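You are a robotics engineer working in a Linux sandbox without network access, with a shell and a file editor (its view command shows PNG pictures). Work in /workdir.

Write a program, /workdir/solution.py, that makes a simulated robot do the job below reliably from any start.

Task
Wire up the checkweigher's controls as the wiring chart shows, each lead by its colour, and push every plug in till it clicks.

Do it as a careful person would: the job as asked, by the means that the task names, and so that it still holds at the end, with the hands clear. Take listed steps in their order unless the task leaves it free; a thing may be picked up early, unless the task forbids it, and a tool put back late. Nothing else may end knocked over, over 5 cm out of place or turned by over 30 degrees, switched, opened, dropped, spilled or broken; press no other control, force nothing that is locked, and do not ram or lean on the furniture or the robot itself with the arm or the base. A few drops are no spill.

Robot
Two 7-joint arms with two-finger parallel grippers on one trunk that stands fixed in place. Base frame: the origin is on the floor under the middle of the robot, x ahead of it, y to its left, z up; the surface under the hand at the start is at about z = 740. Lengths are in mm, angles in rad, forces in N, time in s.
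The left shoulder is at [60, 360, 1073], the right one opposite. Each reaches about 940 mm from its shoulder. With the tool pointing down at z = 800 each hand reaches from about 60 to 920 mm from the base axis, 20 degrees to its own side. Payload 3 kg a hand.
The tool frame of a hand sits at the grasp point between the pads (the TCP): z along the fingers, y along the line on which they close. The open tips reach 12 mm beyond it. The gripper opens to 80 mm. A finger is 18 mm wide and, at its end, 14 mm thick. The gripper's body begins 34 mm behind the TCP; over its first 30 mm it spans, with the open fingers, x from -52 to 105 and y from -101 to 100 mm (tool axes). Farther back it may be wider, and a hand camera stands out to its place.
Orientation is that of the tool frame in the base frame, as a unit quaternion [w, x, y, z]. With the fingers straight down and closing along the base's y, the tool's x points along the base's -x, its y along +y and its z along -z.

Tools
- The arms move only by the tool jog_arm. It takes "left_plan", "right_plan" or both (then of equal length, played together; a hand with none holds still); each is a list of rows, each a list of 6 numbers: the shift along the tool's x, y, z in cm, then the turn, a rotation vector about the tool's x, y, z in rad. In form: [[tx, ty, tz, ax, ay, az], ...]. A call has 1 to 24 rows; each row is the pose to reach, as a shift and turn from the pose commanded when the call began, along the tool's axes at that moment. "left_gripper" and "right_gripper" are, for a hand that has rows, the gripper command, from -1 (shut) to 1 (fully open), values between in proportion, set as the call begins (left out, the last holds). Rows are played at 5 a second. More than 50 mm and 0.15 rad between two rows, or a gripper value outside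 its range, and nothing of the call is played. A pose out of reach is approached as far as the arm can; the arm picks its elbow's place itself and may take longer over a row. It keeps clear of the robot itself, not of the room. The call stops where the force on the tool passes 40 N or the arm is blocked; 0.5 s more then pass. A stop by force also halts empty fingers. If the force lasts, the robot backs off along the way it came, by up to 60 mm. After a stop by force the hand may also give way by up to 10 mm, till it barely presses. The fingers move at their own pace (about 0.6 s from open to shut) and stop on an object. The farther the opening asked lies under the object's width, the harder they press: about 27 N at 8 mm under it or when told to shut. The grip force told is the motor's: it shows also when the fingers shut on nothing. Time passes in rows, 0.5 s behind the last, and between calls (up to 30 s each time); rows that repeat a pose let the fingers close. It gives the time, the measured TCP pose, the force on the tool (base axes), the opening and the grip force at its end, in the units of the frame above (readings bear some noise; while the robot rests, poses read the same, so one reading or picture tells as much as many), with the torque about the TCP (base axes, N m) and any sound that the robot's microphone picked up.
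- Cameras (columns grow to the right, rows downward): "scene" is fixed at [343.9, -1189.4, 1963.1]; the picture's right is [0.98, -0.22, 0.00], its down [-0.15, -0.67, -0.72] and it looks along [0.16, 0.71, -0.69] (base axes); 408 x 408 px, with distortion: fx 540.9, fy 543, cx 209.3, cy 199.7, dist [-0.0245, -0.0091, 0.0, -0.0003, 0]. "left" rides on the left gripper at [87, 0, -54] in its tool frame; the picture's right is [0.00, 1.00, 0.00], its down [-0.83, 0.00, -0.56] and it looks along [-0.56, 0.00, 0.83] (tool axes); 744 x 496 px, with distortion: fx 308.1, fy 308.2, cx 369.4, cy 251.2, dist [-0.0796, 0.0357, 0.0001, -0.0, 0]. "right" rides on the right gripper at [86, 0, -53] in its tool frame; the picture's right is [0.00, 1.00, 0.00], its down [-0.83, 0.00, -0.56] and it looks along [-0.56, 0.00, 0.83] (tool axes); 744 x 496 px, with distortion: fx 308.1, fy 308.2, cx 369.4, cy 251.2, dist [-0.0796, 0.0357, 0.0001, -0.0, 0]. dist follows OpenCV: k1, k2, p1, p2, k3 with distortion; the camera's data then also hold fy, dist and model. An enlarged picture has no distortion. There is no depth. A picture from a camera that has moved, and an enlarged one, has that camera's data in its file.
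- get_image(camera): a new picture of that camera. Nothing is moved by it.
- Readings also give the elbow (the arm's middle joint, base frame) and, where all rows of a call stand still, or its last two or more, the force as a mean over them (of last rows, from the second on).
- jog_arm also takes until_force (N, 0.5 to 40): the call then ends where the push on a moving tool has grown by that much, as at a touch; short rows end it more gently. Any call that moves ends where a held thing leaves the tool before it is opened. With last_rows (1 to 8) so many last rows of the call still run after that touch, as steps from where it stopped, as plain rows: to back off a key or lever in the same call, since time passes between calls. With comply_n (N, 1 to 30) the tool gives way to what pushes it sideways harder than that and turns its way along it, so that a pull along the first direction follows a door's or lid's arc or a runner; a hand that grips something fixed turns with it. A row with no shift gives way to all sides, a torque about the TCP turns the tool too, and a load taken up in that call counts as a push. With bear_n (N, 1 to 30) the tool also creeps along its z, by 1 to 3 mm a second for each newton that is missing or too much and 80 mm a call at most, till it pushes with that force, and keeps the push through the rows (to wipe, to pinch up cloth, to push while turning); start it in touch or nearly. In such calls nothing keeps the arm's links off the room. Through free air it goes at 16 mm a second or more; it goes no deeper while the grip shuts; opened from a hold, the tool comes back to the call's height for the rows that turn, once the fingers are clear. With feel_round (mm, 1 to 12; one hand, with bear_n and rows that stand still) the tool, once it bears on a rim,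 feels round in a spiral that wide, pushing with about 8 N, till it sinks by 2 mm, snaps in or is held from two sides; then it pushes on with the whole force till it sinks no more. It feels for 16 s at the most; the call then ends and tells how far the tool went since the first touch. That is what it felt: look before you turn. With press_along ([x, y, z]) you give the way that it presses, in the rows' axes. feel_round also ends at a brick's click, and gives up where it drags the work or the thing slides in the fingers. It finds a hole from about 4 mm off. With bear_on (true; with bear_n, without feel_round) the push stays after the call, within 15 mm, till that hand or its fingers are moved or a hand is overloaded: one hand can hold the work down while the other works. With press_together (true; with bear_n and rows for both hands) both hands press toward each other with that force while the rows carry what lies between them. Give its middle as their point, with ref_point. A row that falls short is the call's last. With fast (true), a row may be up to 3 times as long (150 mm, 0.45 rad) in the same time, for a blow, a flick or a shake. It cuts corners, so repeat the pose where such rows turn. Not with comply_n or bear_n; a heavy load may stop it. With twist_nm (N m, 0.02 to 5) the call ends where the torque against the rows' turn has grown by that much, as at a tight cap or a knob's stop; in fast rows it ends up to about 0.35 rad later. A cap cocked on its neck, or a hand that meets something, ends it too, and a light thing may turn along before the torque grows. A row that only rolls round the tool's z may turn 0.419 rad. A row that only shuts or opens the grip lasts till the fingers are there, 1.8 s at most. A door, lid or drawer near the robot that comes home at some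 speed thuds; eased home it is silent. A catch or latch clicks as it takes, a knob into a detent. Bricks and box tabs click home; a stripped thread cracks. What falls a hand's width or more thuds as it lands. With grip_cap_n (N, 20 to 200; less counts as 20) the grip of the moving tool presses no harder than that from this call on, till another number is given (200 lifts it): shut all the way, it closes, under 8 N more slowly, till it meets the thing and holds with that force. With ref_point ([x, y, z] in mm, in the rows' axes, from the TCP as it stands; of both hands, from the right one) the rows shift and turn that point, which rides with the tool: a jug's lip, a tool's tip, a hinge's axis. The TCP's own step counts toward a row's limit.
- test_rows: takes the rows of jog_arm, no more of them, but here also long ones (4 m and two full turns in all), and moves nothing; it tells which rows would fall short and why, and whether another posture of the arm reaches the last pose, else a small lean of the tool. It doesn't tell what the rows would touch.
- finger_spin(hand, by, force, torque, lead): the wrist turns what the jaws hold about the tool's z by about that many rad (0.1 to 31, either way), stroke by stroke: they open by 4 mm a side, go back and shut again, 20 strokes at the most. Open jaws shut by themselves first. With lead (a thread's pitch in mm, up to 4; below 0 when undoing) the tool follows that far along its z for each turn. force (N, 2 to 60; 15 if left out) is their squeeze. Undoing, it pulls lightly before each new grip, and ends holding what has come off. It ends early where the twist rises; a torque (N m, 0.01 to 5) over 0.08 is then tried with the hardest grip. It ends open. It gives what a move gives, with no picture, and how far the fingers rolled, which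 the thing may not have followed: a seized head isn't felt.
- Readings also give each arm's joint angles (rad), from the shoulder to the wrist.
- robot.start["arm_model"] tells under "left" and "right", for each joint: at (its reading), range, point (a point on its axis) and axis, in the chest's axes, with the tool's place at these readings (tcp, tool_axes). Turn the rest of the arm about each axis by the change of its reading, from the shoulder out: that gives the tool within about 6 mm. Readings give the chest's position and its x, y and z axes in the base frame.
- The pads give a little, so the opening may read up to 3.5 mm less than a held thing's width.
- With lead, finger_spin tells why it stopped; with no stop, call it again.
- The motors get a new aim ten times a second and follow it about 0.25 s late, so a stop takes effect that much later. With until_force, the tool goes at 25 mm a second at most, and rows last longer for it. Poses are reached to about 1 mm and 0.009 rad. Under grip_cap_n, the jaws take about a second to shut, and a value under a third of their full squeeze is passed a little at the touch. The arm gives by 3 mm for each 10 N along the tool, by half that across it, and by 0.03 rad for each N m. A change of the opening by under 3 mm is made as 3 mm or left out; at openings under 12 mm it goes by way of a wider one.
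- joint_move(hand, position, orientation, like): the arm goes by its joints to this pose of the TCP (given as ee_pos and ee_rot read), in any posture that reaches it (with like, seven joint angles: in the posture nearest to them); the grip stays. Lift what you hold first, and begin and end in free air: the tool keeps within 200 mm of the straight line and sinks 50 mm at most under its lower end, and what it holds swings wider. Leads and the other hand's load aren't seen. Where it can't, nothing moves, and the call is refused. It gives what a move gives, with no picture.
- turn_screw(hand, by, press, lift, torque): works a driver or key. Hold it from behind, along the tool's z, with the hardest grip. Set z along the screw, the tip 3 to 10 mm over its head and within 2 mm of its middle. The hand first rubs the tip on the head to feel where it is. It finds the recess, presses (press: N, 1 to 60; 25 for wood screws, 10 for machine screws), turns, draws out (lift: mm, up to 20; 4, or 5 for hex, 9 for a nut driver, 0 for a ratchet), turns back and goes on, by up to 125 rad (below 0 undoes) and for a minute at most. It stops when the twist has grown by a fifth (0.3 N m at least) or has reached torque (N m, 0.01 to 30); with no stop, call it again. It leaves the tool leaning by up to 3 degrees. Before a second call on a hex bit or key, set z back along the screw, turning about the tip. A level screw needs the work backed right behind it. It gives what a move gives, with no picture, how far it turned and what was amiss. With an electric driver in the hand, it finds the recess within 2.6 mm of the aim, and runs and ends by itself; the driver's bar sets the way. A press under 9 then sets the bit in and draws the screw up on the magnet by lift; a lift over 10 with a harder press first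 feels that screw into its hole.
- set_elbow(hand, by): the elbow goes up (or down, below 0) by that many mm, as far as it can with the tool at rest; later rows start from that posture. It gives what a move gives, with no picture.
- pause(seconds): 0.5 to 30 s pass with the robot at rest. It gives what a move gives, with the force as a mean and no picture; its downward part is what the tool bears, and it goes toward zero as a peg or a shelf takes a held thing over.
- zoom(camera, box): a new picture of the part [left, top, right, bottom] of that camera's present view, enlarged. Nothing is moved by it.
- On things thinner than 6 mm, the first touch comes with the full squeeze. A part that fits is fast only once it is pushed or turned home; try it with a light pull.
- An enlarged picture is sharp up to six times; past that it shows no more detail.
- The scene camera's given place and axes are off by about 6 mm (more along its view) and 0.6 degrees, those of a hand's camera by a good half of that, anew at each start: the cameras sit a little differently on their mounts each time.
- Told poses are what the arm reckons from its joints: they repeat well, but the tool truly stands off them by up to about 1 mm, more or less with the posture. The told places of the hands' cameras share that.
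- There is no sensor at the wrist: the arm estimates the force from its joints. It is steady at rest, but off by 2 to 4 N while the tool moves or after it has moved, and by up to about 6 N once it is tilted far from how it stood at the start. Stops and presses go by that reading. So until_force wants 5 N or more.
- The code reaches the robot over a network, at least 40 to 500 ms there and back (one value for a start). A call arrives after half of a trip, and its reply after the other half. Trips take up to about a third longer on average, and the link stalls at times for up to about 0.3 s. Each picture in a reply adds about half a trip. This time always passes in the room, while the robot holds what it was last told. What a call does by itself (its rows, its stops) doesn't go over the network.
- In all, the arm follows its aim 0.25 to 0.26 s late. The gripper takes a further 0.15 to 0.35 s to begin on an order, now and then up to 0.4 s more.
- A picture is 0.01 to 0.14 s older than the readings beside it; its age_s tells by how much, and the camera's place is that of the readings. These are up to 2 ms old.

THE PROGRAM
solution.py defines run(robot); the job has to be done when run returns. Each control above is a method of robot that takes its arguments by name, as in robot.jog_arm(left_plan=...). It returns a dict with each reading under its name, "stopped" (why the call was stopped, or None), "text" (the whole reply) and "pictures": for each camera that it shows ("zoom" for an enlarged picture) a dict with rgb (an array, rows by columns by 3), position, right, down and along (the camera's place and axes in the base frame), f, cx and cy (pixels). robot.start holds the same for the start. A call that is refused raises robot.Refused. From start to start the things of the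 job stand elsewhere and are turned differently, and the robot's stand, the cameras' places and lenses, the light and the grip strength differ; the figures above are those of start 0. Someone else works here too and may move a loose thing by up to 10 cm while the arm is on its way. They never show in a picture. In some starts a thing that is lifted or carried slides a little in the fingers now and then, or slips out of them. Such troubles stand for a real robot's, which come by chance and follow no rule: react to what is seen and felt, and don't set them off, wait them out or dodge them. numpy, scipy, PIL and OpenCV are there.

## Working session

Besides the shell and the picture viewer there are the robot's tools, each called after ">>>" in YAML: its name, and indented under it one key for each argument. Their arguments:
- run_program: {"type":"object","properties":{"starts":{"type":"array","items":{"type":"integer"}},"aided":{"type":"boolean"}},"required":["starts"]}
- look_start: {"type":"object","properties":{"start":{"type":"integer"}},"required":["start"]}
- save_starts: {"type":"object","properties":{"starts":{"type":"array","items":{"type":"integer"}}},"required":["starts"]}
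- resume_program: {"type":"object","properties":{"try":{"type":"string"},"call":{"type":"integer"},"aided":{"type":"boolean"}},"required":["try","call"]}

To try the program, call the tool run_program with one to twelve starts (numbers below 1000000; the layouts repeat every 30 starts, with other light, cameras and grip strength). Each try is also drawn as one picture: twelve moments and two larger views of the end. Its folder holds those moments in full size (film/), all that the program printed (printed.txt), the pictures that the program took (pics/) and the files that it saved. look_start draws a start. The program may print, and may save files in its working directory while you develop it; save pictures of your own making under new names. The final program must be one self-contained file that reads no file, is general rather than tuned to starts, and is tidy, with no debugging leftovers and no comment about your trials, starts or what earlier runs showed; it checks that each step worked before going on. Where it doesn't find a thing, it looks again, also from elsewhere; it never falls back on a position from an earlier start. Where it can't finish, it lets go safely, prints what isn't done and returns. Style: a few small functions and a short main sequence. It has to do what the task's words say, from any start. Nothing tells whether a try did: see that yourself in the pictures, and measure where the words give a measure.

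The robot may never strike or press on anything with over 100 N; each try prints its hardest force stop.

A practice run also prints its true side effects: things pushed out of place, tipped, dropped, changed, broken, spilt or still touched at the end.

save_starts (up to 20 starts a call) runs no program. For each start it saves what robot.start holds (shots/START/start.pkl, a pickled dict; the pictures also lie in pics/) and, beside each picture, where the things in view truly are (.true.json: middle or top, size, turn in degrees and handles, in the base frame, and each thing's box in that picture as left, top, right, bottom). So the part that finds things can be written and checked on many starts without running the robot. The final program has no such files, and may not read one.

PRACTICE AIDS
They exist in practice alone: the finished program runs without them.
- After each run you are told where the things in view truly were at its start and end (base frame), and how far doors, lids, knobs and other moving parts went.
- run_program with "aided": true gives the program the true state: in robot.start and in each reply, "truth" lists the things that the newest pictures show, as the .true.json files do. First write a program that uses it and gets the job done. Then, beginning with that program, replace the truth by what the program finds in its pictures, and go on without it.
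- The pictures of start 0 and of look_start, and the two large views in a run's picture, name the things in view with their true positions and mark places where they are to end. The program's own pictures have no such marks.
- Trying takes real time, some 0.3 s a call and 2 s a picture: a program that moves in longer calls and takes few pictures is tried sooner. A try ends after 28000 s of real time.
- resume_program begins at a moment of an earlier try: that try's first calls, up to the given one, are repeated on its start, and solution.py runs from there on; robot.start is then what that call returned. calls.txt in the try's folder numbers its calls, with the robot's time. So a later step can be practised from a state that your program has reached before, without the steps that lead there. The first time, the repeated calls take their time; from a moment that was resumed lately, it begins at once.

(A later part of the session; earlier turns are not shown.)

```bash
cd /workdir && python3 dev/sm.py 31 28 | cut -c1-175 | head -90
```

```text
===== 031_start28 #698 Not done: the black lead is not plugged into port 5.
Not done: the black lead is not plugged into warning beacon.

#138   close [-76.5 201.2] 23.87 0.59 room 2.60  <yellow port 2 left>
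#140   tow True 260.00 [-216.5 192.1] [-275.9 199.9] PLAN 24.82 150.00 60 30 [-140.3 149.0] -38.50 25.10 24.73 19.21 
#146   towed [0.5 -0.3 2.2] 3.10 [1.1 2.1 0.7]  <yellow port 2 left>
#156   close [-142.3 152.8] -46.61 0.56 room 22.29  <yellow port 2 left>
#180   close [-165.6 -80.2] 10.75 0.54 room 0.00  <red port 3 right>
#182   tow True 175.00 [-318.4 -114.4] [-350.9 32.0] PLAN 64.17 160.00 150 -90 [-250.1 -78.7] -18.72 14.04 16.45 16.45 
#200   close [-219.5 -56.2] -37.14 0.51 room 0.32  <red port 3 right>
#202   tow True 135.00 [-250.5 -32.6] [-275.9 -16.7] PLAN 7.47 40.00 30 0 [-242.4 -39.0] -33.60 31.35 36.28 36.28 
#219   close [-226.7 -37.0] -19.69 0.57 room 30.26  <red port 3 right>
#240   close [-184.7 -98.3] -7.83 0.53 room 0.00  <red belt encoder right>
#242   tow True 260.00 [-279.2 -42.5] [-214.0 70.0] PLAN 36.99 130.00 130 -30 [-231.2 -50.7] -75.02 30.64 42.72 12.51 
#259   close [-189.2 -45.9] -60.02 0.55 room 0.00  <red belt encoder right>
#261   tow True 260.00 [-223.6 56.2] [-224.6 96.1] PLAN 21.74 110.00 40 10 [-203.0 -10.7] -69.64 29.22 31.59 10.45 
#277   close [-194.4 -5.1] -57.28 0.62 room 0.00  <red belt encoder right>
#279   tow True 260.00 [-228.6 85.7] [-242.8 123.1] PLAN 23.27 100.00 40 30 [-210.2 29.1] -65.64 27.96 23.38 9.91 
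#295   close [-210.0 32.2] -54.76 0.56 room 0.00  <red belt encoder right>
#297   tow True 260.00 [-231.3 65.8] [-271.0 70.4] PLAN 33.74 40.00 40 50 [-244.6 115.0] 43.93 16.52 25.12 12.58 
#313   close [-231.4 33.4] -33.19 0.54 room 0.00  <red belt encoder right>
#315   tow True 260.00 [-263.5 56.2] [-274.9 185.7] PLAN 20.40 40.00 130 -50 [-223.2 189.2] -11.65 27.92 29.09 13.42 
#338   close [-257.3 141.5] -70.28 0.60 room 0.00  <red belt encoder right>
#348   held [-1.3 -0.7 0.8] -5.62 0.44 13.40 red  <red belt encoder right>
#367   close [-158.6 -79.1] -82.41 0.42 room 0.00  <black warning beacon right>
#369   tow True 260.00 [-163.1 -19.0] [-229.3 3.7] PLAN 16.60 60.00 70 60 [-184.7 -36.4] -41.97 28.82 22.78 22.78 
#380    ! ['heard: thud, thud']    <black warning beacon right>
#451  check warning beacon [4.7 0.1 0.0] 7.98 0.20 black 
#453  check warning beacon [5.6 -1.7 0.0] -1.54 0.26 black 
#459    ! pushed again belt encoder -0.89 True 0.93 [-16.3 4.0 5.1] 13.40  <black warning beacon right>
#466  check port 5 [2.2 -1.4 0.0] -2.05 0.08 black 
#468  check port 5 [4.7 -1.4 0.0] -2.30 0.14 black 
#566  check warning beacon [5.0 -0.2 0.0] 7.80 0.20 black 
#568  check warning beacon [5.9 -1.5 0.0] -1.94 0.26 black 
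#574  check port 5 [2.0 -1.8 0.0] -1.16 0.07 black 
#576  check port 5 [5.0 -1.2 0.0] -2.19 0.13 black 
#674  check warning beacon [4.7 0.2 0.0] 8.00 0.20 black 
#676  check warning beacon [5.9 -1.4 0.0] -1.63 0.26 black 
#682  check port 5 [2.3 -1.6 0.0] -0.94 0.08 black 
#684  check port 5 [4.7 -1.3 0.0] -2.74 0.12 black 
```

```bash
cd /workdir && python3 dev/sm.py 31 58 86 47 51 | cut -c1-175
```

```text
===== 031_start47 #385 
#95   close [-128.5 -80.8] -47.93 0.47 room 5.38  <green port 1 left>
#97   tow True 260.00 [-166.7 -25.2] [-223.1 31.6] PLAN 17.19 70.00 80 10 [-178.8 -22.7] -52.45 27.95 22.24 22.24 
#103   towed [0.9 -0.3 2.5] 3.40 [1.7 0.8 0.7]  <green port 1 left>
#113   close [-182.4 -49.9] -65.67 0.47 room 6.58  <green port 1 left>
#116    ! [] stopped in row 3 (left hand): the force on the tool changed by as much as was asked; the commanded pose now lies on the row's line, as far along as the tool   <gr
#117   grasp [-0.1 -0.2 3.1] 13.30 [1.9 0.6 2.1]  <green port 1 left>
#122   held [1.7 0.0 -3.1] -0.34 0.48 13.30 green  <green port 1 left>
#125    ! [] stopped in row 7 (left hand): the force on the tool changed by as much as was asked; the commanded pose now lies on the row's line, as far along as the tool   <gr
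#176   close [-83.7 195.8] -10.33 0.56 room 1.57  <yellow port 2 left>
#178   tow True 260.00 [-167.6 217.8] [-213.5 295.3] PLAN 19.97 90.00 90 -40 [-155.0 226.7] -45.06 28.94 18.15 18.15 
#184   towed [-0.8 -1.2 2.7] 3.60 [0.4 -0.6 -0.9]  <yellow port 2 left>
#194   close [-159.3 215.5] -52.84 0.58 room 21.20  <yellow port 2 left>
#218   close [-103.1 -190.2] -8.91 0.56 room 1.44  <red belt encoder right>
#220   tow True 260.00 [-208.7 -174.6] [-331.7 -132.5] PLAN 22.69 110.00 130 -10 [-226.3 -164.5] -15.17 24.95 19.34 11.97 
#238   close [-222.5 -179.5] -22.32 0.61 room 11.04  <red belt encoder right>
#241    ! [] stopped in row 3 (right hand): the force on the tool passed its limit at 40 N (the readings are from after the stop); the commanded pose is now the measured   <re
#261   close [-130.6 -50.0] 41.64 0.49 room 0.68  <red port 3 left>
#263   tow True 260.00 [-224.0 -161.8] [-126.7 -232.1] PLAN 39.46 150.00 120 80 [-166.3 -102.9] 71.40 28.01 24.40 16.69 
#284   close [-108.6 -105.5] 57.71 0.59 room 45.07  <red port 3 left>
#326  seen black [-121.0 -249.4] 25.85 0.44 0.29 
#330   close [-100.0 -240.1] 21.66 0.49 room 0.00  <black port 5 right>
#332   tow True 260.00 [-134.5 -253.9] [-179.7 -275.2] PLAN 8.40 40.00 50 0 [-153.0 -243.7] 42.86 27.68 18.17 18.17 
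#338   towed [0.6 0.1 2.3] 3.40 [-2.8 -1.5 0.2]  <black port 5 right>
#348   close [-141.5 -246.0] 43.33 0.54 room 23.58  <black port 5 right>
===== 031_start51 #373 
#95   close [-170.7 -18.4] -57.67 0.56 room 26.95  <green port 1 left>
#123    ! steep route [0.887, 0.342, -0.651, 2.519, 2.423, 0.084, -2.053]  <yellow photo eye left>
#138   close [-149.0 175.8] -30.46 0.56 room 2.89  <yellow port 2 left>
#140   tow True 260.00 [-197.5 207.5] [-216.9 264.3] PLAN 18.49 60.00 60 -30 [-182.8 214.8] -55.32 31.51 29.78 29.78 
#146   towed [-0.1 -0.5 2.2] 3.30 [0.2 1.5 -2.2]  <yellow port 2 left>
#156   close [-190.4 210.5] -61.61 0.55 room 29.92  <yellow port 2 left>
#180   close [-111.3 -174.2] 34.76 0.47 room 1.61  <red belt encoder right>
#182   tow True 260.00 [-253.8 -237.8] [-280.2 -291.7] PLAN 46.44 160.00 60 50 [-152.3 -199.5] 27.69 13.08 20.78 13.02 
#186   grasp [-0.1 0.0 0.4] 7.00 [-1.1 -0.4 1.0]  <red belt encoder right>
#197   close [-111.4 -173.9] 34.17 0.52 room 1.96  <red belt encoder right>
#199   tow True 260.00 [-254.3 -236.6] [-262.5 -306.1] PLAN 64.45 160.00 70 70 [-152.0 -199.0] 28.90 12.07 13.40 10.79 
#203   grasp [0.1 -0.4 -0.1] 6.80 [-0.4 -1.4 2.1]  <red belt encoder right>
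#205   towed [-0.6 -0.7 2.3] 6.80 [2.5 0.5 0.4]  <red belt encoder right>
#216   close [-171.0 -181.9] 64.09 0.48 room 5.77  <red belt encoder right>
#218   tow True 235.00 [-307.9 -309.4] [-324.9 -334.1] PLAN 33.97 200.00 30 70 [-180.2 -202.1] 57.85 22.61 21.72 16.33 
#235   close [-181.8 -202.0] 59.08 0.45 room 11.35  <red belt encoder right>
#237   tow True 200.00 [-314.8 -312.0] [-324.1 -283.5] PLAN 43.24 180.00 30 -70 [-184.5 -209.7] 56.56 17.12 23.56 23.56 
#243   towed [0.4 -0.8 2.2] 3.70 [0.8 -0.1 1.7]  <red belt encoder right>
#254   close [-176.3 -203.3] 53.88 0.56 room 19.05  <red belt encoder right>
#275   close [-164.7 -153.8] 35.93 0.47 room 2.51  <red port 3 right>
#277   tow True 260.00 [-194.5 -178.1] [-234.9 -207.5] PLAN 13.70 40.00 50 0 [-220.0 -168.3] 60.63 28.49 19.52 19.52 
#293   close [-225.9 -164.2] 90.34 0.62 room 24.13  <red port 3 right>
#299    ! steep route [0.719, 0.255, -0.021, 2.532, 1.689, 0.22, -2.175]  <red port 3 right>
#336   close [-200.4 -239.4] 63.55 0.59 room 67.35  <black port 5 right>
#353  check warning beacon [1.0 0.9 0.0] -0.54 0.40 black 
===== 031_start58 #429 
#138   close [-73.5 193.3] 16.80 0.49 room 3.63  <yellow port 2 left>
#140   tow True 260.00 [-215.1 196.8] [-274.6 204.5] PLAN 27.57 150.00 60 30 [-138.5 151.7] -38.05 22.31 26.38 24.80 
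#156   close [-137.6 164.0] -47.11 0.56 room 11.66  <yellow port 2 left>
#180   close [-159.8 -77.7] 10.56 0.55 room 0.00  <red port 3 right>
#182   tow True 180.00 [-313.3 -109.7] [-336.3 38.5] PLAN 66.39 160.00 150 -90 [-240.4 -75.3] -19.39 14.54 14.19 14.19 
#189   towed [0.4 -1.0 2.3] 3.20 [0.5 1.7 1.1]  <red port 3 right>
#200   close [-203.0 -47.5] -38.20 0.50 room 0.00  <red port 3 right>
#202   tow True 155.00 [-232.2 -21.9] [-256.8 -4.9] PLAN 5.40 40.00 30 0 [-224.6 -28.9] -36.83 26.01 35.60 35.60 
#219   close [-212.3 -23.8] -25.19 0.59 room 35.54  <red port 3 right>
#240   close [-184.3 -91.4] -13.85 0.50 room 0.00  <red belt encoder right>
#242   tow True 260.00 [-278.5 -39.2] [-236.9 73.4] PLAN 37.71 120.00 120 -30 [-237.9 -41.7] -71.06 26.12 36.43 23.01 
#258   close [-182.1 -45.6] -56.16 0.46 room 0.00  <red belt encoder right>
#260   tow True 260.00 [-230.6 51.0] [-238.7 100.3] PLAN 20.79 110.00 50 0 [-204.3 -3.6] -64.29 25.96 16.33 11.61 
#276   close [-190.7 1.5] -53.18 0.60 room 0.00  <red belt encoder right>
#278   tow True 260.00 [-213.5 33.4] [-252.5 42.5] PLAN 15.81 40.00 40 40 [-224.4 86.0] 41.59 23.29 26.22 10.43 
#284   towed [-0.5 0.0 2.2] 4.10 [0.7 0.8 1.4]  <red belt encoder right>
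#294   close [-215.9 21.9] -27.78 0.59 room 0.00  <red belt encoder right>
#296   tow True 260.00 [-249.7 41.3] [-273.4 59.6] PLAN 13.73 40.00 30 -10 [-242.0 100.8] 37.11 26.10 27.00 8.89 
#302   towed [-0.3 -0.4 2.3] 4.30 [0.9 0.9 0.4]  <red belt encoder right>
#312   close [-238.8 39.4] -25.66 0.52 room 1.65  <red belt encoder right>
#314   tow True 260.00 [-285.9 107.8] [-270.1 133.3] PLAN 16.96 100.00 30 0 [-243.4 111.9] 27.75 23.33 31.62 31.62 
#330   close [-237.3 55.0] -37.18 0.60 room 0.00  <red belt encoder right>
#334   grasp [0.2 -0.3 1.7] 13.50 [0.5 -0.8 6.3]  <red belt encoder right>
#339   held [-0.6 0.9 1.1] -7.67 0.45 13.50 red  <red belt encoder right>
#373   close [-146.9 -71.0] 49.46 0.42 room 0.00  <black port 5 right>
#375   tow True 260.00 [-203.3 -194.9] [-253.4 -336.3] PLAN 33.68 140.00 150 0 [-205.9 -205.5] 69.31 29.80 18.62 18.62 
#382   towed [-0.3 0.3 2.2] 3.00 [0.5 1.6 1.1]  <black port 5 right>
#392   close [-193.3 -215.2] 45.67 0.54 room 46.69  <black port 5 right>
#415  check port 5 [-0.8 0.4 0.0] 0.17 0.37 black 
===== 031_start86 #430 
#138   close [-102.6 184.8] -19.38 0.47 room 1.44  <yellow port 2 left>
#140   tow True 260.00 [-164.9 209.4] [-220.0 267.5] PLAN 16.85 70.00 80 -20 [-174.9 213.3] -49.77 28.93 17.05 17.05 
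#146   towed [0.4 0.1 2.2] 3.10 [1.6 -1.2 1.8]  <yellow port 2 left>
#156   close [-172.7 208.8] -51.44 0.63 room 24.96  <yellow port 2 left>
#180   close [-128.3 -184.3] 9.38 0.54 room 0.00  <red belt encoder right>
#182   tow True 215.00 [-194.4 -197.2] [-289.0 -164.9] PLAN 17.20 70.00 100 -30 [-220.9 -181.4] -10.94 26.90 22.31 15.98 
#188   towed [0.1 -0.1 2.4] 3.10 [0.2 -1.2 0.5]  <red belt encoder right>
#199   close [-222.9 -189.1] -2.48 0.61 room 21.28  <red belt encoder right>
#220   close [-137.6 -76.0] 31.14 0.59 room 5.22  <red port 3 right>
#222   tow True 260.00 [-168.9 -97.0] [-179.5 -135.6] PLAN 16.54 40.00 40 40 [-157.9 -101.7] 57.54 26.48 15.78 11.70 
#233    ! ['heard: pop']    <red port 3 right>
#238   close [-155.5 -97.1] 51.22 0.51 room 2.16  <red port 3 right>
#240   tow True 260.00 [-185.8 -134.9] [-226.1 -179.3] PLAN 14.13 50.00 60 0 [-200.0 -136.3] 57.77 32.81 22.30 22.30 
#256   close [-184.2 -135.1] 41.16 0.44 room 5.19  <red port 3 right>
#278   close [-221.9 -317.6] -57.37 0.63 room 68.05  <black warning beacon right>
#288    ! []  OUT OF REACH  <black warning beacon right>
#288    ! early touch [0.0 1.2 -0.1]  <black warning beacon right>
#322   close [-152.9 -195.9] -78.64 0.55 room 0.40  <black port 5 right>
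#324   tow True 260.00 [-201.0 -144.1] [-277.5 -167.3] PLAN 21.69 90.00 80 -20 [-221.0 -110.1] 58.66 32.70 15.48 15.48 
#330   towed [-0.6 0.8 2.5] 3.50 [1.1 0.9 0.9]  <black port 5 right>
#340   close [-190.8 -161.0] 31.87 0.48 room 18.43  <black port 5 right>
#361  check reject valve [0.8 -1.2 0.0] 0.48 0.21 black 
#363  check reject valve [6.3 -0.9 0.0] -2.50 0.20 black 
#366    ! pushed again reject valve 0 False -0.22 [-0.5 0.7 0.6] 0.00  <black port 5 right>
#393   close [-102.7 -188.5] -55.70 0.50 room 18.33  <blue reject valve right>
```

```bash
cd /workdir; ls; ls dev; wc -l dev/p1.py dev/p2.py dev/p3.py; cat dev/p1.py
```

```text
dev
pics
runs
shots
solution.py
start0
v
base.py
c1.py
c2.py
c3.py
cam.py
cases.pkl
cases.py
cj.py
dist.py
ent.py
exp_reach.py
final.sh
final_v1.py
fitrail.py
fl.py
fl2.py
fl3.py
h1.py
h2.py
jt.py
lg.py
m20.py
maps.py
mk.sh
p1.py
p1_v3.py
p1_v7.py
p1_v8.py
p2.py
p2_v1.py
p2_v2.py
p2_v7.py
p2_v8.py
p2b.py
p3.py
p3_v1.py
p3_v2.py
p3_v3.py
p3_v4.py
p3_v5.py
p3_v6.py
p3_v7.py
p3_v8.py
pics.py
pp.py
probe.py
prof.py
rec.py
rooms.npy
seat.py
show.py
sm.py
st.py
st2.py
t1.py
t10.py
t11.py
t12.py
t13.py
t14.py
t15.py
t16.py
t17.py
t2.py
t3.py
t4.py
t5.py
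t6.py
t7.py
t8.py
t9.py
tows.pkl
tri.py
tw.py
v1.py
zs.py
  200 dev/p1.py
  199 dev/p2.py
  501 dev/p3.py
  900 total
"""Wires the checkweigher: finds the rail and the plugs by camera, and clicks each plug into its socket."""
from contextlib import suppress
from itertools import product

import cv2
import numpy as np
from scipy.ndimage import binary_opening, distance_transform_edt, map_coordinates
from scipy.optimize import least_squares
from scipy.spatial.transform import Rotation

UP = np.array([0.0, 0.0, 1.0])
TABLE_Z = 740.0
SOCKET_Z = TABLE_Z + 39.7
PLUG_Z = TABLE_Z + 7.3  # the axis of a plug that lies on the table
CABLE_Z = TABLE_Z + 3.0
GRIP_Z = TABLE_Z + 15.7  # the TCP when it grips such a plug, with the fingertips just off the table
PINCH_Z = TABLE_Z + 13.6  # the TCP when upright fingers pinch a cable that lies on the table
CARRY_Z = TABLE_Z + 78.0
# The wiring chart: each lead's colour with its two sockets, in the order of work.
CHART = {"blue": ("port 4", "reject valve"), "green": ("port 1", "load cell"), "yellow": ("port 2", "photo eye"),
         "red": ("port 3", "belt encoder"), "black": ("port 5", "warning beacon")}
COLOURS = {name: colour for colour, names in CHART.items() for name in names}
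# The sockets' places along the rail, in mm to the left of port 3.
SOCKETS = {"photo eye": 285.0, "load cell": 185.0, "port 1": 84.0, "port 2": 42.0, "port 3": 0.0, "port 4": -42.0,
           "port 5": -84.0, "reject valve": -180.0, "belt encoder": -270.0, "warning beacon": -355.0}
MIDDLES = {colour: (SOCKETS[one] + SOCKETS[other]) / 2 for colour, (one, other) in CHART.items()}
PLATE_EDGE, TABLE_EDGE = -33.0, -329.0  # how far the rail's foot plate and the table reach out from the sockets
BODY_HALF, PIN_TIP = 11.3, 29.1  # mm from the middle of a plug's coloured body
LEAD_LENGTH, LINK = 450.0, 5.0  # mm from plug to plug, and between the points that describe a cable
SEATED = -20.5  # where that middle stands, from its socket, when the plug is home
HUES = {"red": (0, 9), "yellow": (45, 12), "green": (130, 35), "blue": (222, 25)}  # middle and half width, degrees
MOUNT_SPREAD = np.array([3, 3, 6, 0.006, 0.006, 0.006])  # how far a hand's camera tends to sit off its told place
FINGER_ROW = 330  # the fingers fill a hand camera's picture from this row on
SHOULDER = (60.0, 360.0)  # x and y of the left one
LEAN = 25.0  # the hand leans back by this many degrees, so that its body clears the devices


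# ---------------------------------------------------------------- geometry and pictures

def unit(v):
    return v / np.linalg.norm(v, axis=-1, keepdims=True)


def over(value, limit):
    return np.maximum(value - limit, 0)


def at_height(points, z):
    return points * [1, 1, 0] + z * UP


def heading(yaw):
    return np.stack([np.cos(np.radians(yaw)), np.sin(np.radians(yaw)), np.zeros_like(yaw)], -1)


def yaw_of(direction):
    return np.degrees(np.arctan2(direction[..., 1], direction[..., 0]))


def tool_axes(yaw, lean):
    """The tool's axes with the fingers down, then swung forward by lean and turned by yaw (degrees)."""
    angles = np.stack(np.broadcast_arrays(yaw, -lean), -1)
    return Rotation.from_euler("ZY", angles, degrees=True).as_matrix() @ np.diag([-1.0, 1.0, -1.0])


class Rail:
    """The row of sockets. Its frame has the origin at port 3, x into the sockets and y along the row."""

    def __init__(self, x, y, yaw):
        self.origin, self.yaw = np.array([x, y, SOCKET_Z]), yaw
        self.axes = np.array([heading(yaw), heading(yaw + 90), UP])

    def point(self, ahead, left, up=0.0):
        return self.origin + np.array([ahead, left, up]) @ self.axes

    def socket(self, name):
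        return self.point(0, SOCKETS[name])

    def local(self, points):
        return (points - self.origin) @ self.axes.T


class View:
    """A picture with its camera. mount holds the camera's shift (mm) and turn (rad) from its told place."""

    def __init__(self, picture, mount=np.zeros(6)):
        self.picture, self.rgb = picture, picture["rgb"]
        told = np.array([picture["right"], picture["down"], picture["along"]], float).T
        self.eye = np.array(picture["position"], float) + told @ mount[:3]
        self.axes = told @ Rotation.from_rotvec(mount[3:]).as_matrix()
        self.focal = np.array([picture["f"], picture.get("fy", picture["f"])])
        self.centre = np.array([picture["cx"], picture["cy"]])
        self.dist = picture.get("dist", np.zeros(5))

    def project(self, points):
        local = (points - self.eye) @ self.axes
        flat = local[..., :2] / np.maximum(local[..., 2:], 1.0)
        r2 = np.minimum((flat ** 2).sum(-1, keepdims=True), 4.0)
        return self.centre + self.focal * flat * (1 + self.dist[0] * r2 + self.dist[1] * r2 ** 2)

    def shows(self, points, margin=0):
        pixel = self.project(points)
        return ((pixel >= margin) & (pixel < np.array(self.rgb.shape[1::-1]) - margin)).all(-1)

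    def cast(self, points, height):
        """Where the lines of sight through the points meet the level plane at this height."""
        return self.eye + (points - self.eye) * (height - self.eye[2]) / (points[..., 2:] - self.eye[2])

    def sample(self, image, points):
        """The image's values where a grid of points in space appears."""
        pixel = self.project(points).astype(np.float32)
        return cv2.remap(image, pixel[..., 0], pixel[..., 1], cv2.INTER_LINEAR)


def plane_grid(origin, row_axis, rows, column_axis, columns):
    return origin + rows[:, None, None] * row_axis + columns[None, :, None] * column_axis


# ---------------------------------------------------------------- finding the rail

def socket_map(view, face_x):
    """How much each spot of the upright plane x = face_x looks like a socket; returns a lookup for points."""
    heights, lefts = np.arange(-90.0, 90.0), np.arange(-750.0, 750.0)
    grid = plane_grid(np.array([face_x, 0, SOCKET_Z]), UP, heights, heading(90), lefts)
    grey = view.sample(view.rgb.mean(2).astype(np.float32), grid)
    radius = np.hypot(*np.mgrid[-12:13, -12:13])
    ring = cv2.GaussianBlur(((radius > 4.3) & (radius < 9.5)).astype(np.float32), (0, 0), 1.2)
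    match = np.pad(cv2.matchTemplate(grey, ring, cv2.TM_CCOEFF_NORMED), 12)
    hole = np.pad(cv2.matchTemplate(grey, ring[5:-5, 5:-5], cv2.TM_CCOEFF_NORMED), 7)
    score = cv2.dilate(np.clip(match, 0, 1) * np.clip(hole, 0, 1) * view.shows(grid, 10), np.ones((3, 3)))

    def lookup(points):
        hit = view.eye + (points - view.eye) * (face_x - view.eye[0]) / (points[..., :1] - view.eye[0])
        return map_coordinates(score, [hit[..., 2] - SOCKET_Z - heights[0], hit[..., 1] - lefts[0]], order=1)
    return lookup


def find_rail(view):
    """The rail's place that puts most of its sockets on socket-like spots, with a first guess of the mount; or None.

    The height is searched too, since a camera that sits askew sees the row too high or too low.
    """
    lefts, offsets = np.arange(-300.0, 300.0, 2), np.array(list(SOCKETS.values()))
    best = (0.0,)
    for face_x in np.arange(view.eye[0] + 150, 900, 50):
        lookup, aheads = socket_map(view, face_x), face_x + np.arange(-26.0, 26.0, 2)
        for height, yaw in product(np.arange(-15.0, 16, 3), np.arange(-12.0, 13)):
            origins = plane_grid(UP * (SOCKET_Z + height), heading(0), aheads, heading(90), lefts)
            total = lookup(origins[:, :, None] + offsets[:, None] * heading(yaw + 90)).sum(-1)
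            i, j = np.unravel_index(total.argmax(), total.shape)
            if total[i, j] > best[0]:
                best = (total[i, j], Rail(aheads[i], lefts[j], yaw), np.r_[-height * UP @ view.axes, 0, 0, 0])
    return best[1:] if best[0] > 3.5 else None


def socket_centre(view, rail, name, reach):
    """The point of the rail's face, within reach of the socket, round which the picture is most symmetric."""
    guess, scale, size = rail.socket(name), 4, 11
    if not view.shows(guess, 25) or unit(guess - view.eye) @ rail.axes[0] < 0.45:
        return None
    span = np.arange(-(reach + size) * scale, (reach + size) * scale + 1) / scale
    patch = view.sample(view.rgb.astype(np.float32), plane_grid(guess, UP, span, rail.axes[1], span))
    radius = np.hypot(*np.mgrid[-size * scale:size * scale + 1, -size * scale:size * scale + 1]) / scale
    inner = slice(size * scale, -size * scale)

    def total(image, weights):
        return cv2.filter2D(image, cv2.CV_64F, weights)[inner, inner]

    patch = (patch - patch.mean((0, 1))).astype(np.float64)
    rings = [np.clip(1 - np.abs(radius - r) / 0.6, 0, 1) for r in np.arange(0, size - 0.5, 0.6)]
    disc = sum(rings)
    level = (total(patch, disc) ** 2).sum(-1) / disc.sum()
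    explained = sum((total(patch, ring) ** 2).sum(-1) / ring.sum() for ring in rings) - level
    share = explained / (total((patch ** 2).sum(-1), disc) - level + 20 * disc.sum())
    i, j = np.unravel_index(share.argmax(), share.shape)
    if share[i, j] < 0.6 or min(i, j) == 0 or max(i, j) == len(share) - 1:
        return None
    peak = [(a - c) / (2 * (a - 2 * b + c)) for a, b, c in (share[i - 1:i + 2, j], share[i, j - 1:j + 2])]
    return guess + ((i + peak[0]) / scale - reach) * UP + ((j + peak[1]) / scale - reach) * rail.axes[1]


def fit_rail(pictures, rail, mount):
    """Fits the rail's place and the camera's mounting to several pictures; also lists the sockets that fit well."""
    def misses(guess):
        place, views = Rail(*guess[:3]), [View(picture, guess[3:]) for picture in pictures]
        return np.reshape([np.cross((place.socket(name) - views[k].eye) @ views[k].axes, ray) for k, name, ray in seen], (-1, 3))

    def softened(guess):  # a false match far off has next to no pull
        errors = misses(guess)
        return np.r_[guess[3:] / MOUNT_SPREAD, np.ravel(errors / 0.4 / (1 + (errors ** 2).sum(1, keepdims=True)) ** 0.4)]

    for reach in (13, 13, 6, 4):
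        seen = []
        for k, picture in enumerate(pictures):
            view = View(picture, mount)
            centres = {name: socket_centre(view, rail, name, reach) for name in SOCKETS}
            seen += [(k, name, unit((c - view.eye) @ view.axes)) for name, c in centres.items() if c is not None]
        fit = least_squares(softened, [*rail.origin[:2], rail.yaw, *mount], x_scale="jac").x
        rail, mount = Rail(*fit[:3]), fit[3:]
    return rail, mount, [name for (_, name, _), miss in zip(seen, misses(fit)) if np.linalg.norm(miss) < 1.5]
```

```bash
cd /workdir; cat dev/p2.py
```

```text
# ---------------------------------------------------------------- finding the plugs

class Plug:
    """The middle of a plug's coloured body, the way its pin points, and how well a picture bore that out."""

    def __init__(self, centre, direction, score=0.0):
        self.centre, self.direction, self.score = centre, direction, score
        self.yaw, self.pitch = yaw_of(direction), np.degrees(np.arcsin(direction[2]))
        self.axes = np.array([direction, heading(self.yaw + 90), np.cross(direction, heading(self.yaw + 90))])

    def overlaps(self, others):
        return any((np.abs(other.axes[:2] @ (self.centre - other.centre)) < [35, 10]).all() for other in others)


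def ramp(value, low, high):
    return np.clip((value - low) / (high - low), 0, 1)


def colour_masks(rgb, seen):
    """A soft mask for each lead colour in a picture of the grey table."""
    pale = seen & (rgb.min(2) > 0.65 * rgb.max(2))
    grey = np.median(rgb[pale], axis=0) if pale.any() else 160.0
    hue, saturation, value = cv2.split(cv2.cvtColor((rgb / grey).astype(np.float32), cv2.COLOR_RGB2HSV))
    vivid = ramp(saturation, 0.25, 0.55) * ramp(value, 0.08, 0.2)
    masks = {colour: vivid * ramp(np.abs((hue - middle + 180) % 360 - 180), width + 6, width)
             for colour, (middle, width) in HUES.items()}
    around = cv2.morphologyEx(cv2.blur(value * seen, (5, 5)), cv2.MORPH_CLOSE, np.ones((31, 31)))
    masks["black"] = ramp(value / (around + 0.01), 0.66, 0.45) * (1 - np.clip(2 * sum(masks.values()), 0, 1))
    return {colour: (mask * seen).astype(np.float32) for colour, mask in masks.items()}


def colour_of(view, plug):
    """The colour of a plug's body."""
    spots = plane_grid(plug.centre, plug.axes[0], np.arange(-14.0, -6), plug.axes[1], np.arange(-3.0, 4))
    masks = colour_masks(view.rgb.astype(np.float32), np.ones(view.rgb.shape[:2], bool))
    shares = {colour: view.sample(masks[colour], spots).mean() for colour in HUES}
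    return max(shares, key=shares.get) if max(shares.values()) > 0.5 else "black"


class TableMap:
    """The table in front of the rail as one view shows it: a 1 mm grid at the plugs' height, with a mask per colour."""
    AHEAD, LEFT = np.arange(TABLE_EDGE, 0.0), np.arange(-700.0, 650.0)

    def __init__(self, view, rail):
        self.view, self.rail = view, rail
        self.grid = plane_grid(rail.point(0, 0, PLUG_Z - SOCKET_Z), rail.axes[0], self.AHEAD, rail.axes[1], self.LEFT)
        self.seen = view.shows(self.grid, 2) & (view.project(self.grid)[..., 1] < FINGER_ROW)
        self.masks = colour_masks(view.sample(view.rgb, self.grid).astype(np.float32), self.seen)
        self.masks["black"][self.AHEAD > PLATE_EDGE - 6] = 0

    def index(self, points):
        """The rows and columns of the map right under these points."""
        local = self.rail.local(points)
        return np.array([local[..., 0] - self.AHEAD[0], local[..., 1] - self.LEFT[0]])

    def cells(self, points):
        """The rows and columns of the map in which the camera sees these points."""
        return self.index(self.view.cast(points, PLUG_Z))

    def likeness(self, colour, centres, yaw):
        """How well plugs at these centres would cover the colour's mask and leave their surroundings free of it."""
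        axis, sight = heading(yaw), unit(centres.mean(0) - self.view.eye)
        across = unit(np.cross(axis, sight))
        end = BODY_HALF + 4.5 * abs(axis @ sight) / np.linalg.norm(np.cross(axis, sight))

        def cover(along, beside):
            spots = plane_grid(np.zeros(3), axis, np.array(along), across, np.array(beside)).reshape(-1, 3)
            return map_coordinates(self.masks[colour], self.cells(centres[:, None] + spots), order=1).mean(1)

        def free(along, beside):  # one side may lie in shadow or next to a cable
            lesser, greater = np.sort([cover(along, [-beside]), cover(along, [beside])], axis=0)
            return 1 - 0.55 * lesser - 0.15 * greater

        body = cover(np.linspace(1.5 - end, end - 1.5, 7), [-4.8, -3, 3, 4.8])
        tail = cover(-end - np.array([3, 6, 9, 12, 18, 24]), [-1, 1])
        front = cover(end + np.array([3, 6, 14, 20, 26]), [-3, 0, 3])
        return (body ** 2 * (0.4 + 0.6 * tail) * (1 - 0.7 * front)
                * free(np.linspace(-9, 9, 5), 9) * free(-end - np.array([2, 4, 7, 10]), 6.5))

    def candidates(self, colour):
        """What looks like a loose plug of this colour, best first."""
        disc = (np.hypot(*np.mgrid[-5:6, -5:6]) <= 5).astype(np.float32)
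        thick = cv2.GaussianBlur(cv2.filter2D(self.masks[colour], -1, disc / disc.sum()), (0, 0), 2)
        thick[self.AHEAD > PLATE_EDGE] = 0
        peaks = np.argwhere((thick > 0.55) & (thick == cv2.dilate(thick, np.ones((11, 11)))))
        steps, yaws = np.arange(-9.0, 10, 1.5), np.arange(-180, 180, 8)
        nearby = plane_grid(np.zeros(3), heading(0), steps, heading(90), steps).reshape(-1, 3)
        found, kept = [], []
        for i, j in peaks[np.argsort(-thick[tuple(peaks.T)])][:20]:
            spots = self.rail.point(self.AHEAD[i], self.LEFT[j], PLUG_Z - SOCKET_Z) + nearby
            scores = np.array([self.likeness(colour, spots, yaw) for yaw in yaws])
            a, b = np.unravel_index(scores.argmax(), scores.shape)
            found.append(Plug(spots[b], heading(yaws[a]), scores[a, b]))
        for plug in sorted(found, key=lambda p: -p.score):
            if plug.score > 0.25 and all(np.linalg.norm(plug.centre - other.centre) > 13 for other in kept):
                kept.append(plug)
        return kept

    def cable(self, plug, colour, length):
        """Follows a plug's cable as far as it shows, also under other cables; gives points a LINK apart from the plug on."""
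        own = cv2.GaussianBlur(self.masks[colour], (0, 0), 1.2)
        support = np.maximum(own, 0.45 * np.minimum(sum(self.masks.values()) - self.masks[colour], 1))
        paths = self.view.cast(plug.centre - np.arange(4)[:, None] * LINK * plug.direction, CABLE_Z)[None]
        yaws, scores, turns = np.array([plug.yaw + 180]), np.zeros(1), np.arange(-21, 22, 7)
        best = (0.0, paths[0])
        while paths.shape[1] * LINK < length:
            yaws = (yaws[:, None] + turns).ravel()
            ends = paths[:, -1].repeat(len(turns), 0) + LINK * heading(yaws)
            scores = (scores[:, None] - turns ** 2 / 1500).ravel() + map_coordinates(support, self.cells(ends), order=1) - 0.4
            order = np.argsort(-scores)
            distinct = np.unique(np.c_[ends[order, :2] / 1.5, yaws[order]].round(), axis=0, return_index=True)[1]
            keep = order[np.sort(distinct)[:600]]
            paths, yaws, scores = np.hstack([paths[keep // len(turns)], ends[keep, None]]), yaws[keep], scores[keep]
            if scores[0] > best[0]:
                best = (scores[0], paths[0])
        return best[1]

    def room(self, cable, colour, wired):
        """A lookup of how far the fingers, at given centres and yaws, stay from anything but this cable and its plug.

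        Leads in the wired sockets rise off the table towards the rail, which shifts them in the picture.
        """
        own = np.zeros(self.seen.shape, np.uint8)
        for line, width in ((cable, 11), (np.array([6 * cable[0] - 5 * cable[1], cable[3]]), 22)):
            cv2.polylines(own, [self.cells(line).T[:, ::-1].round().astype(np.int32)], False, 1, width)
        raised = self.grid + 33 * ramp(self.AHEAD, -190, -60)[:, None, None] * UP
        taken = 1.0 - self.seen
        for name, mask in self.masks.items():
            mask = mask * (1 - own) if name in (colour, "black") else mask
            taken += map_coordinates(mask, self.cells(raised), order=1) if wired.intersection(CHART[name]) else mask
        distance = distance_transform_edt(~binary_opening(taken > 0.55, np.ones((2, 2))))

        def lookup(centres, yaws):
            spots = np.array([centres + side * heading(yaws + 90) for side in (-14, 0, 14)])
            return map_coordinates(distance, self.index(spots), order=1, mode="nearest").min(0)
        return lookup


def plug_lines(*lines):
    """Lines on a plug's surface, each from one (station, radius, angle from the camera's side) to another."""
    station, radius, angle = np.linspace(*np.moveaxis(np.array(lines, float), 1, 0), 9, axis=1).transpose(2, 0, 1)
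    half = np.stack([station, radius * np.sin(np.radians(angle)), radius * np.cos(np.radians(angle))], -1)
    return np.concatenate([half, half * [1, -1, 1]])


BODY_LINES = [[(-9.5, 6.9, 90), (11, 6.9, 90)], [(12, 7.4, 90), (19.5, 7.4, 90)], [(-13, 4.2, 90), (-21, 2.9, 90)],
              [(11.3, 6.9, 0), (11.3, 6.9, 65)], [(-11.3, 4.8, 90), (-10.3, 6.5, 90)]]
SLEEVE_LINES = [[(-11.3, 4.4, 0), (-11.3, 4.4, 80)], [(-21.2, 2.9, 0), (-21.2, 2.9, 90)]]
LOOSE_LINES = plug_lines(*BODY_LINES, [(20, 7.2, 0), (20, 7.2, 65)], [(22, 2.7, 90), (27, 2.7, 90)])
SEATED_LINES = plug_lines(*BODY_LINES, *SLEEVE_LINES, [(-24, 2.2, 90), (-32, 2.2, 90)])
HELD_LINES = plug_lines(*SLEEVE_LINES, [(20, 7.3, 0), (20, 7.3, 45)], [(11.3, 6.9, 0), (11.3, 6.9, 50)],
                        [(-9.6, 6.9, 75), (-9.6, 6.9, 145)])


def edge_lookup(view, blur):
    """Returns a function that tells, from 0 to 1, how well curves in space follow edges in the picture."""
    gy, gx = np.gradient(cv2.GaussianBlur(np.sqrt(view.rgb.astype(np.float32)), (0, 0), blur), axis=(0, 1))
    tensor = np.dstack([(a * b).sum(2) for a, b in ((gx, gx), (gx, gy), (gy, gy))])
    floor = 4 * np.median(np.sqrt(tensor[..., 0] + tensor[..., 2])) + 0.06 / blur

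    def lookup(curves):
        pixel = view.project(curves).astype(np.float32)
        tx, ty = np.moveaxis(unit(np.gradient(pixel, axis=-2)), -1, 0)
        values = cv2.remap(tensor, pixel.reshape(len(pixel), -1, 2), None, cv2.INTER_LINEAR)
        xx, xy, yy = np.moveaxis(values.reshape(*tx.shape, 3), -1, 0)
        across = np.sqrt(np.maximum(xx * ty ** 2 - 2 * xy * tx * ty + yy * tx ** 2, 0))
        along = np.sqrt(np.maximum(xx * tx ** 2 + 2 * xy * tx * ty + yy * ty ** 2, 0))
        return (np.maximum(across - along, 0) / (across + floor)).mean((1, 2))
    return lookup


def fit_plug(view, plug, lines, blur, spans):
    """Moves a plug till its lines lie on the picture's edges, blurred by blur (mm).

    spans tells how far it may be off (mm): ahead, sideways, sideways at its nut alone, up at its rear, up at its nut.
    """
    on_edges = edge_lookup(view, blur * view.focal[0] / ((plug.centre - view.eye) @ view.axes[:, 2]))

    def placed(shares):
        ahead, left, swing, rear_up, nut_up = (shares * spans).T
        direction = unit(np.c_[np.full(len(shares), 30), swing, nut_up - rear_up] @ plug.axes)
        return plug.centre + np.c_[ahead - 10, left, rear_up] @ plug.axes + 10 * direction, direction

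    def score(shares):
        centre, direction = placed(shares)
        side = unit(np.cross(view.eye - centre, direction))
        frames = np.stack([direction, side, np.cross(direction, side)], 1)
        return on_edges(centre[:, None, None] + lines @ frames[:, None]) - 0.05 * (shares ** 2).sum(1)

    random, free = np.random.default_rng(0), np.array(spans) > 0
    shares = random.uniform(-1, 1, (16000, 5)) * free
    for spread in (0.1, 0.07, 0.05, 0.03, 0.02, 0.01):
        scores = np.concatenate([score(part) for part in np.array_split(shares, 8)])
        best = shares[np.argsort(-scores)[:40]]
        shares = np.r_[best, np.repeat(best, 40, 0) + random.normal(0, spread, (1600, 5)) * free]
    centre, direction = placed(best[:1])
    return Plug(centre[0], direction[0], scores.max())
```

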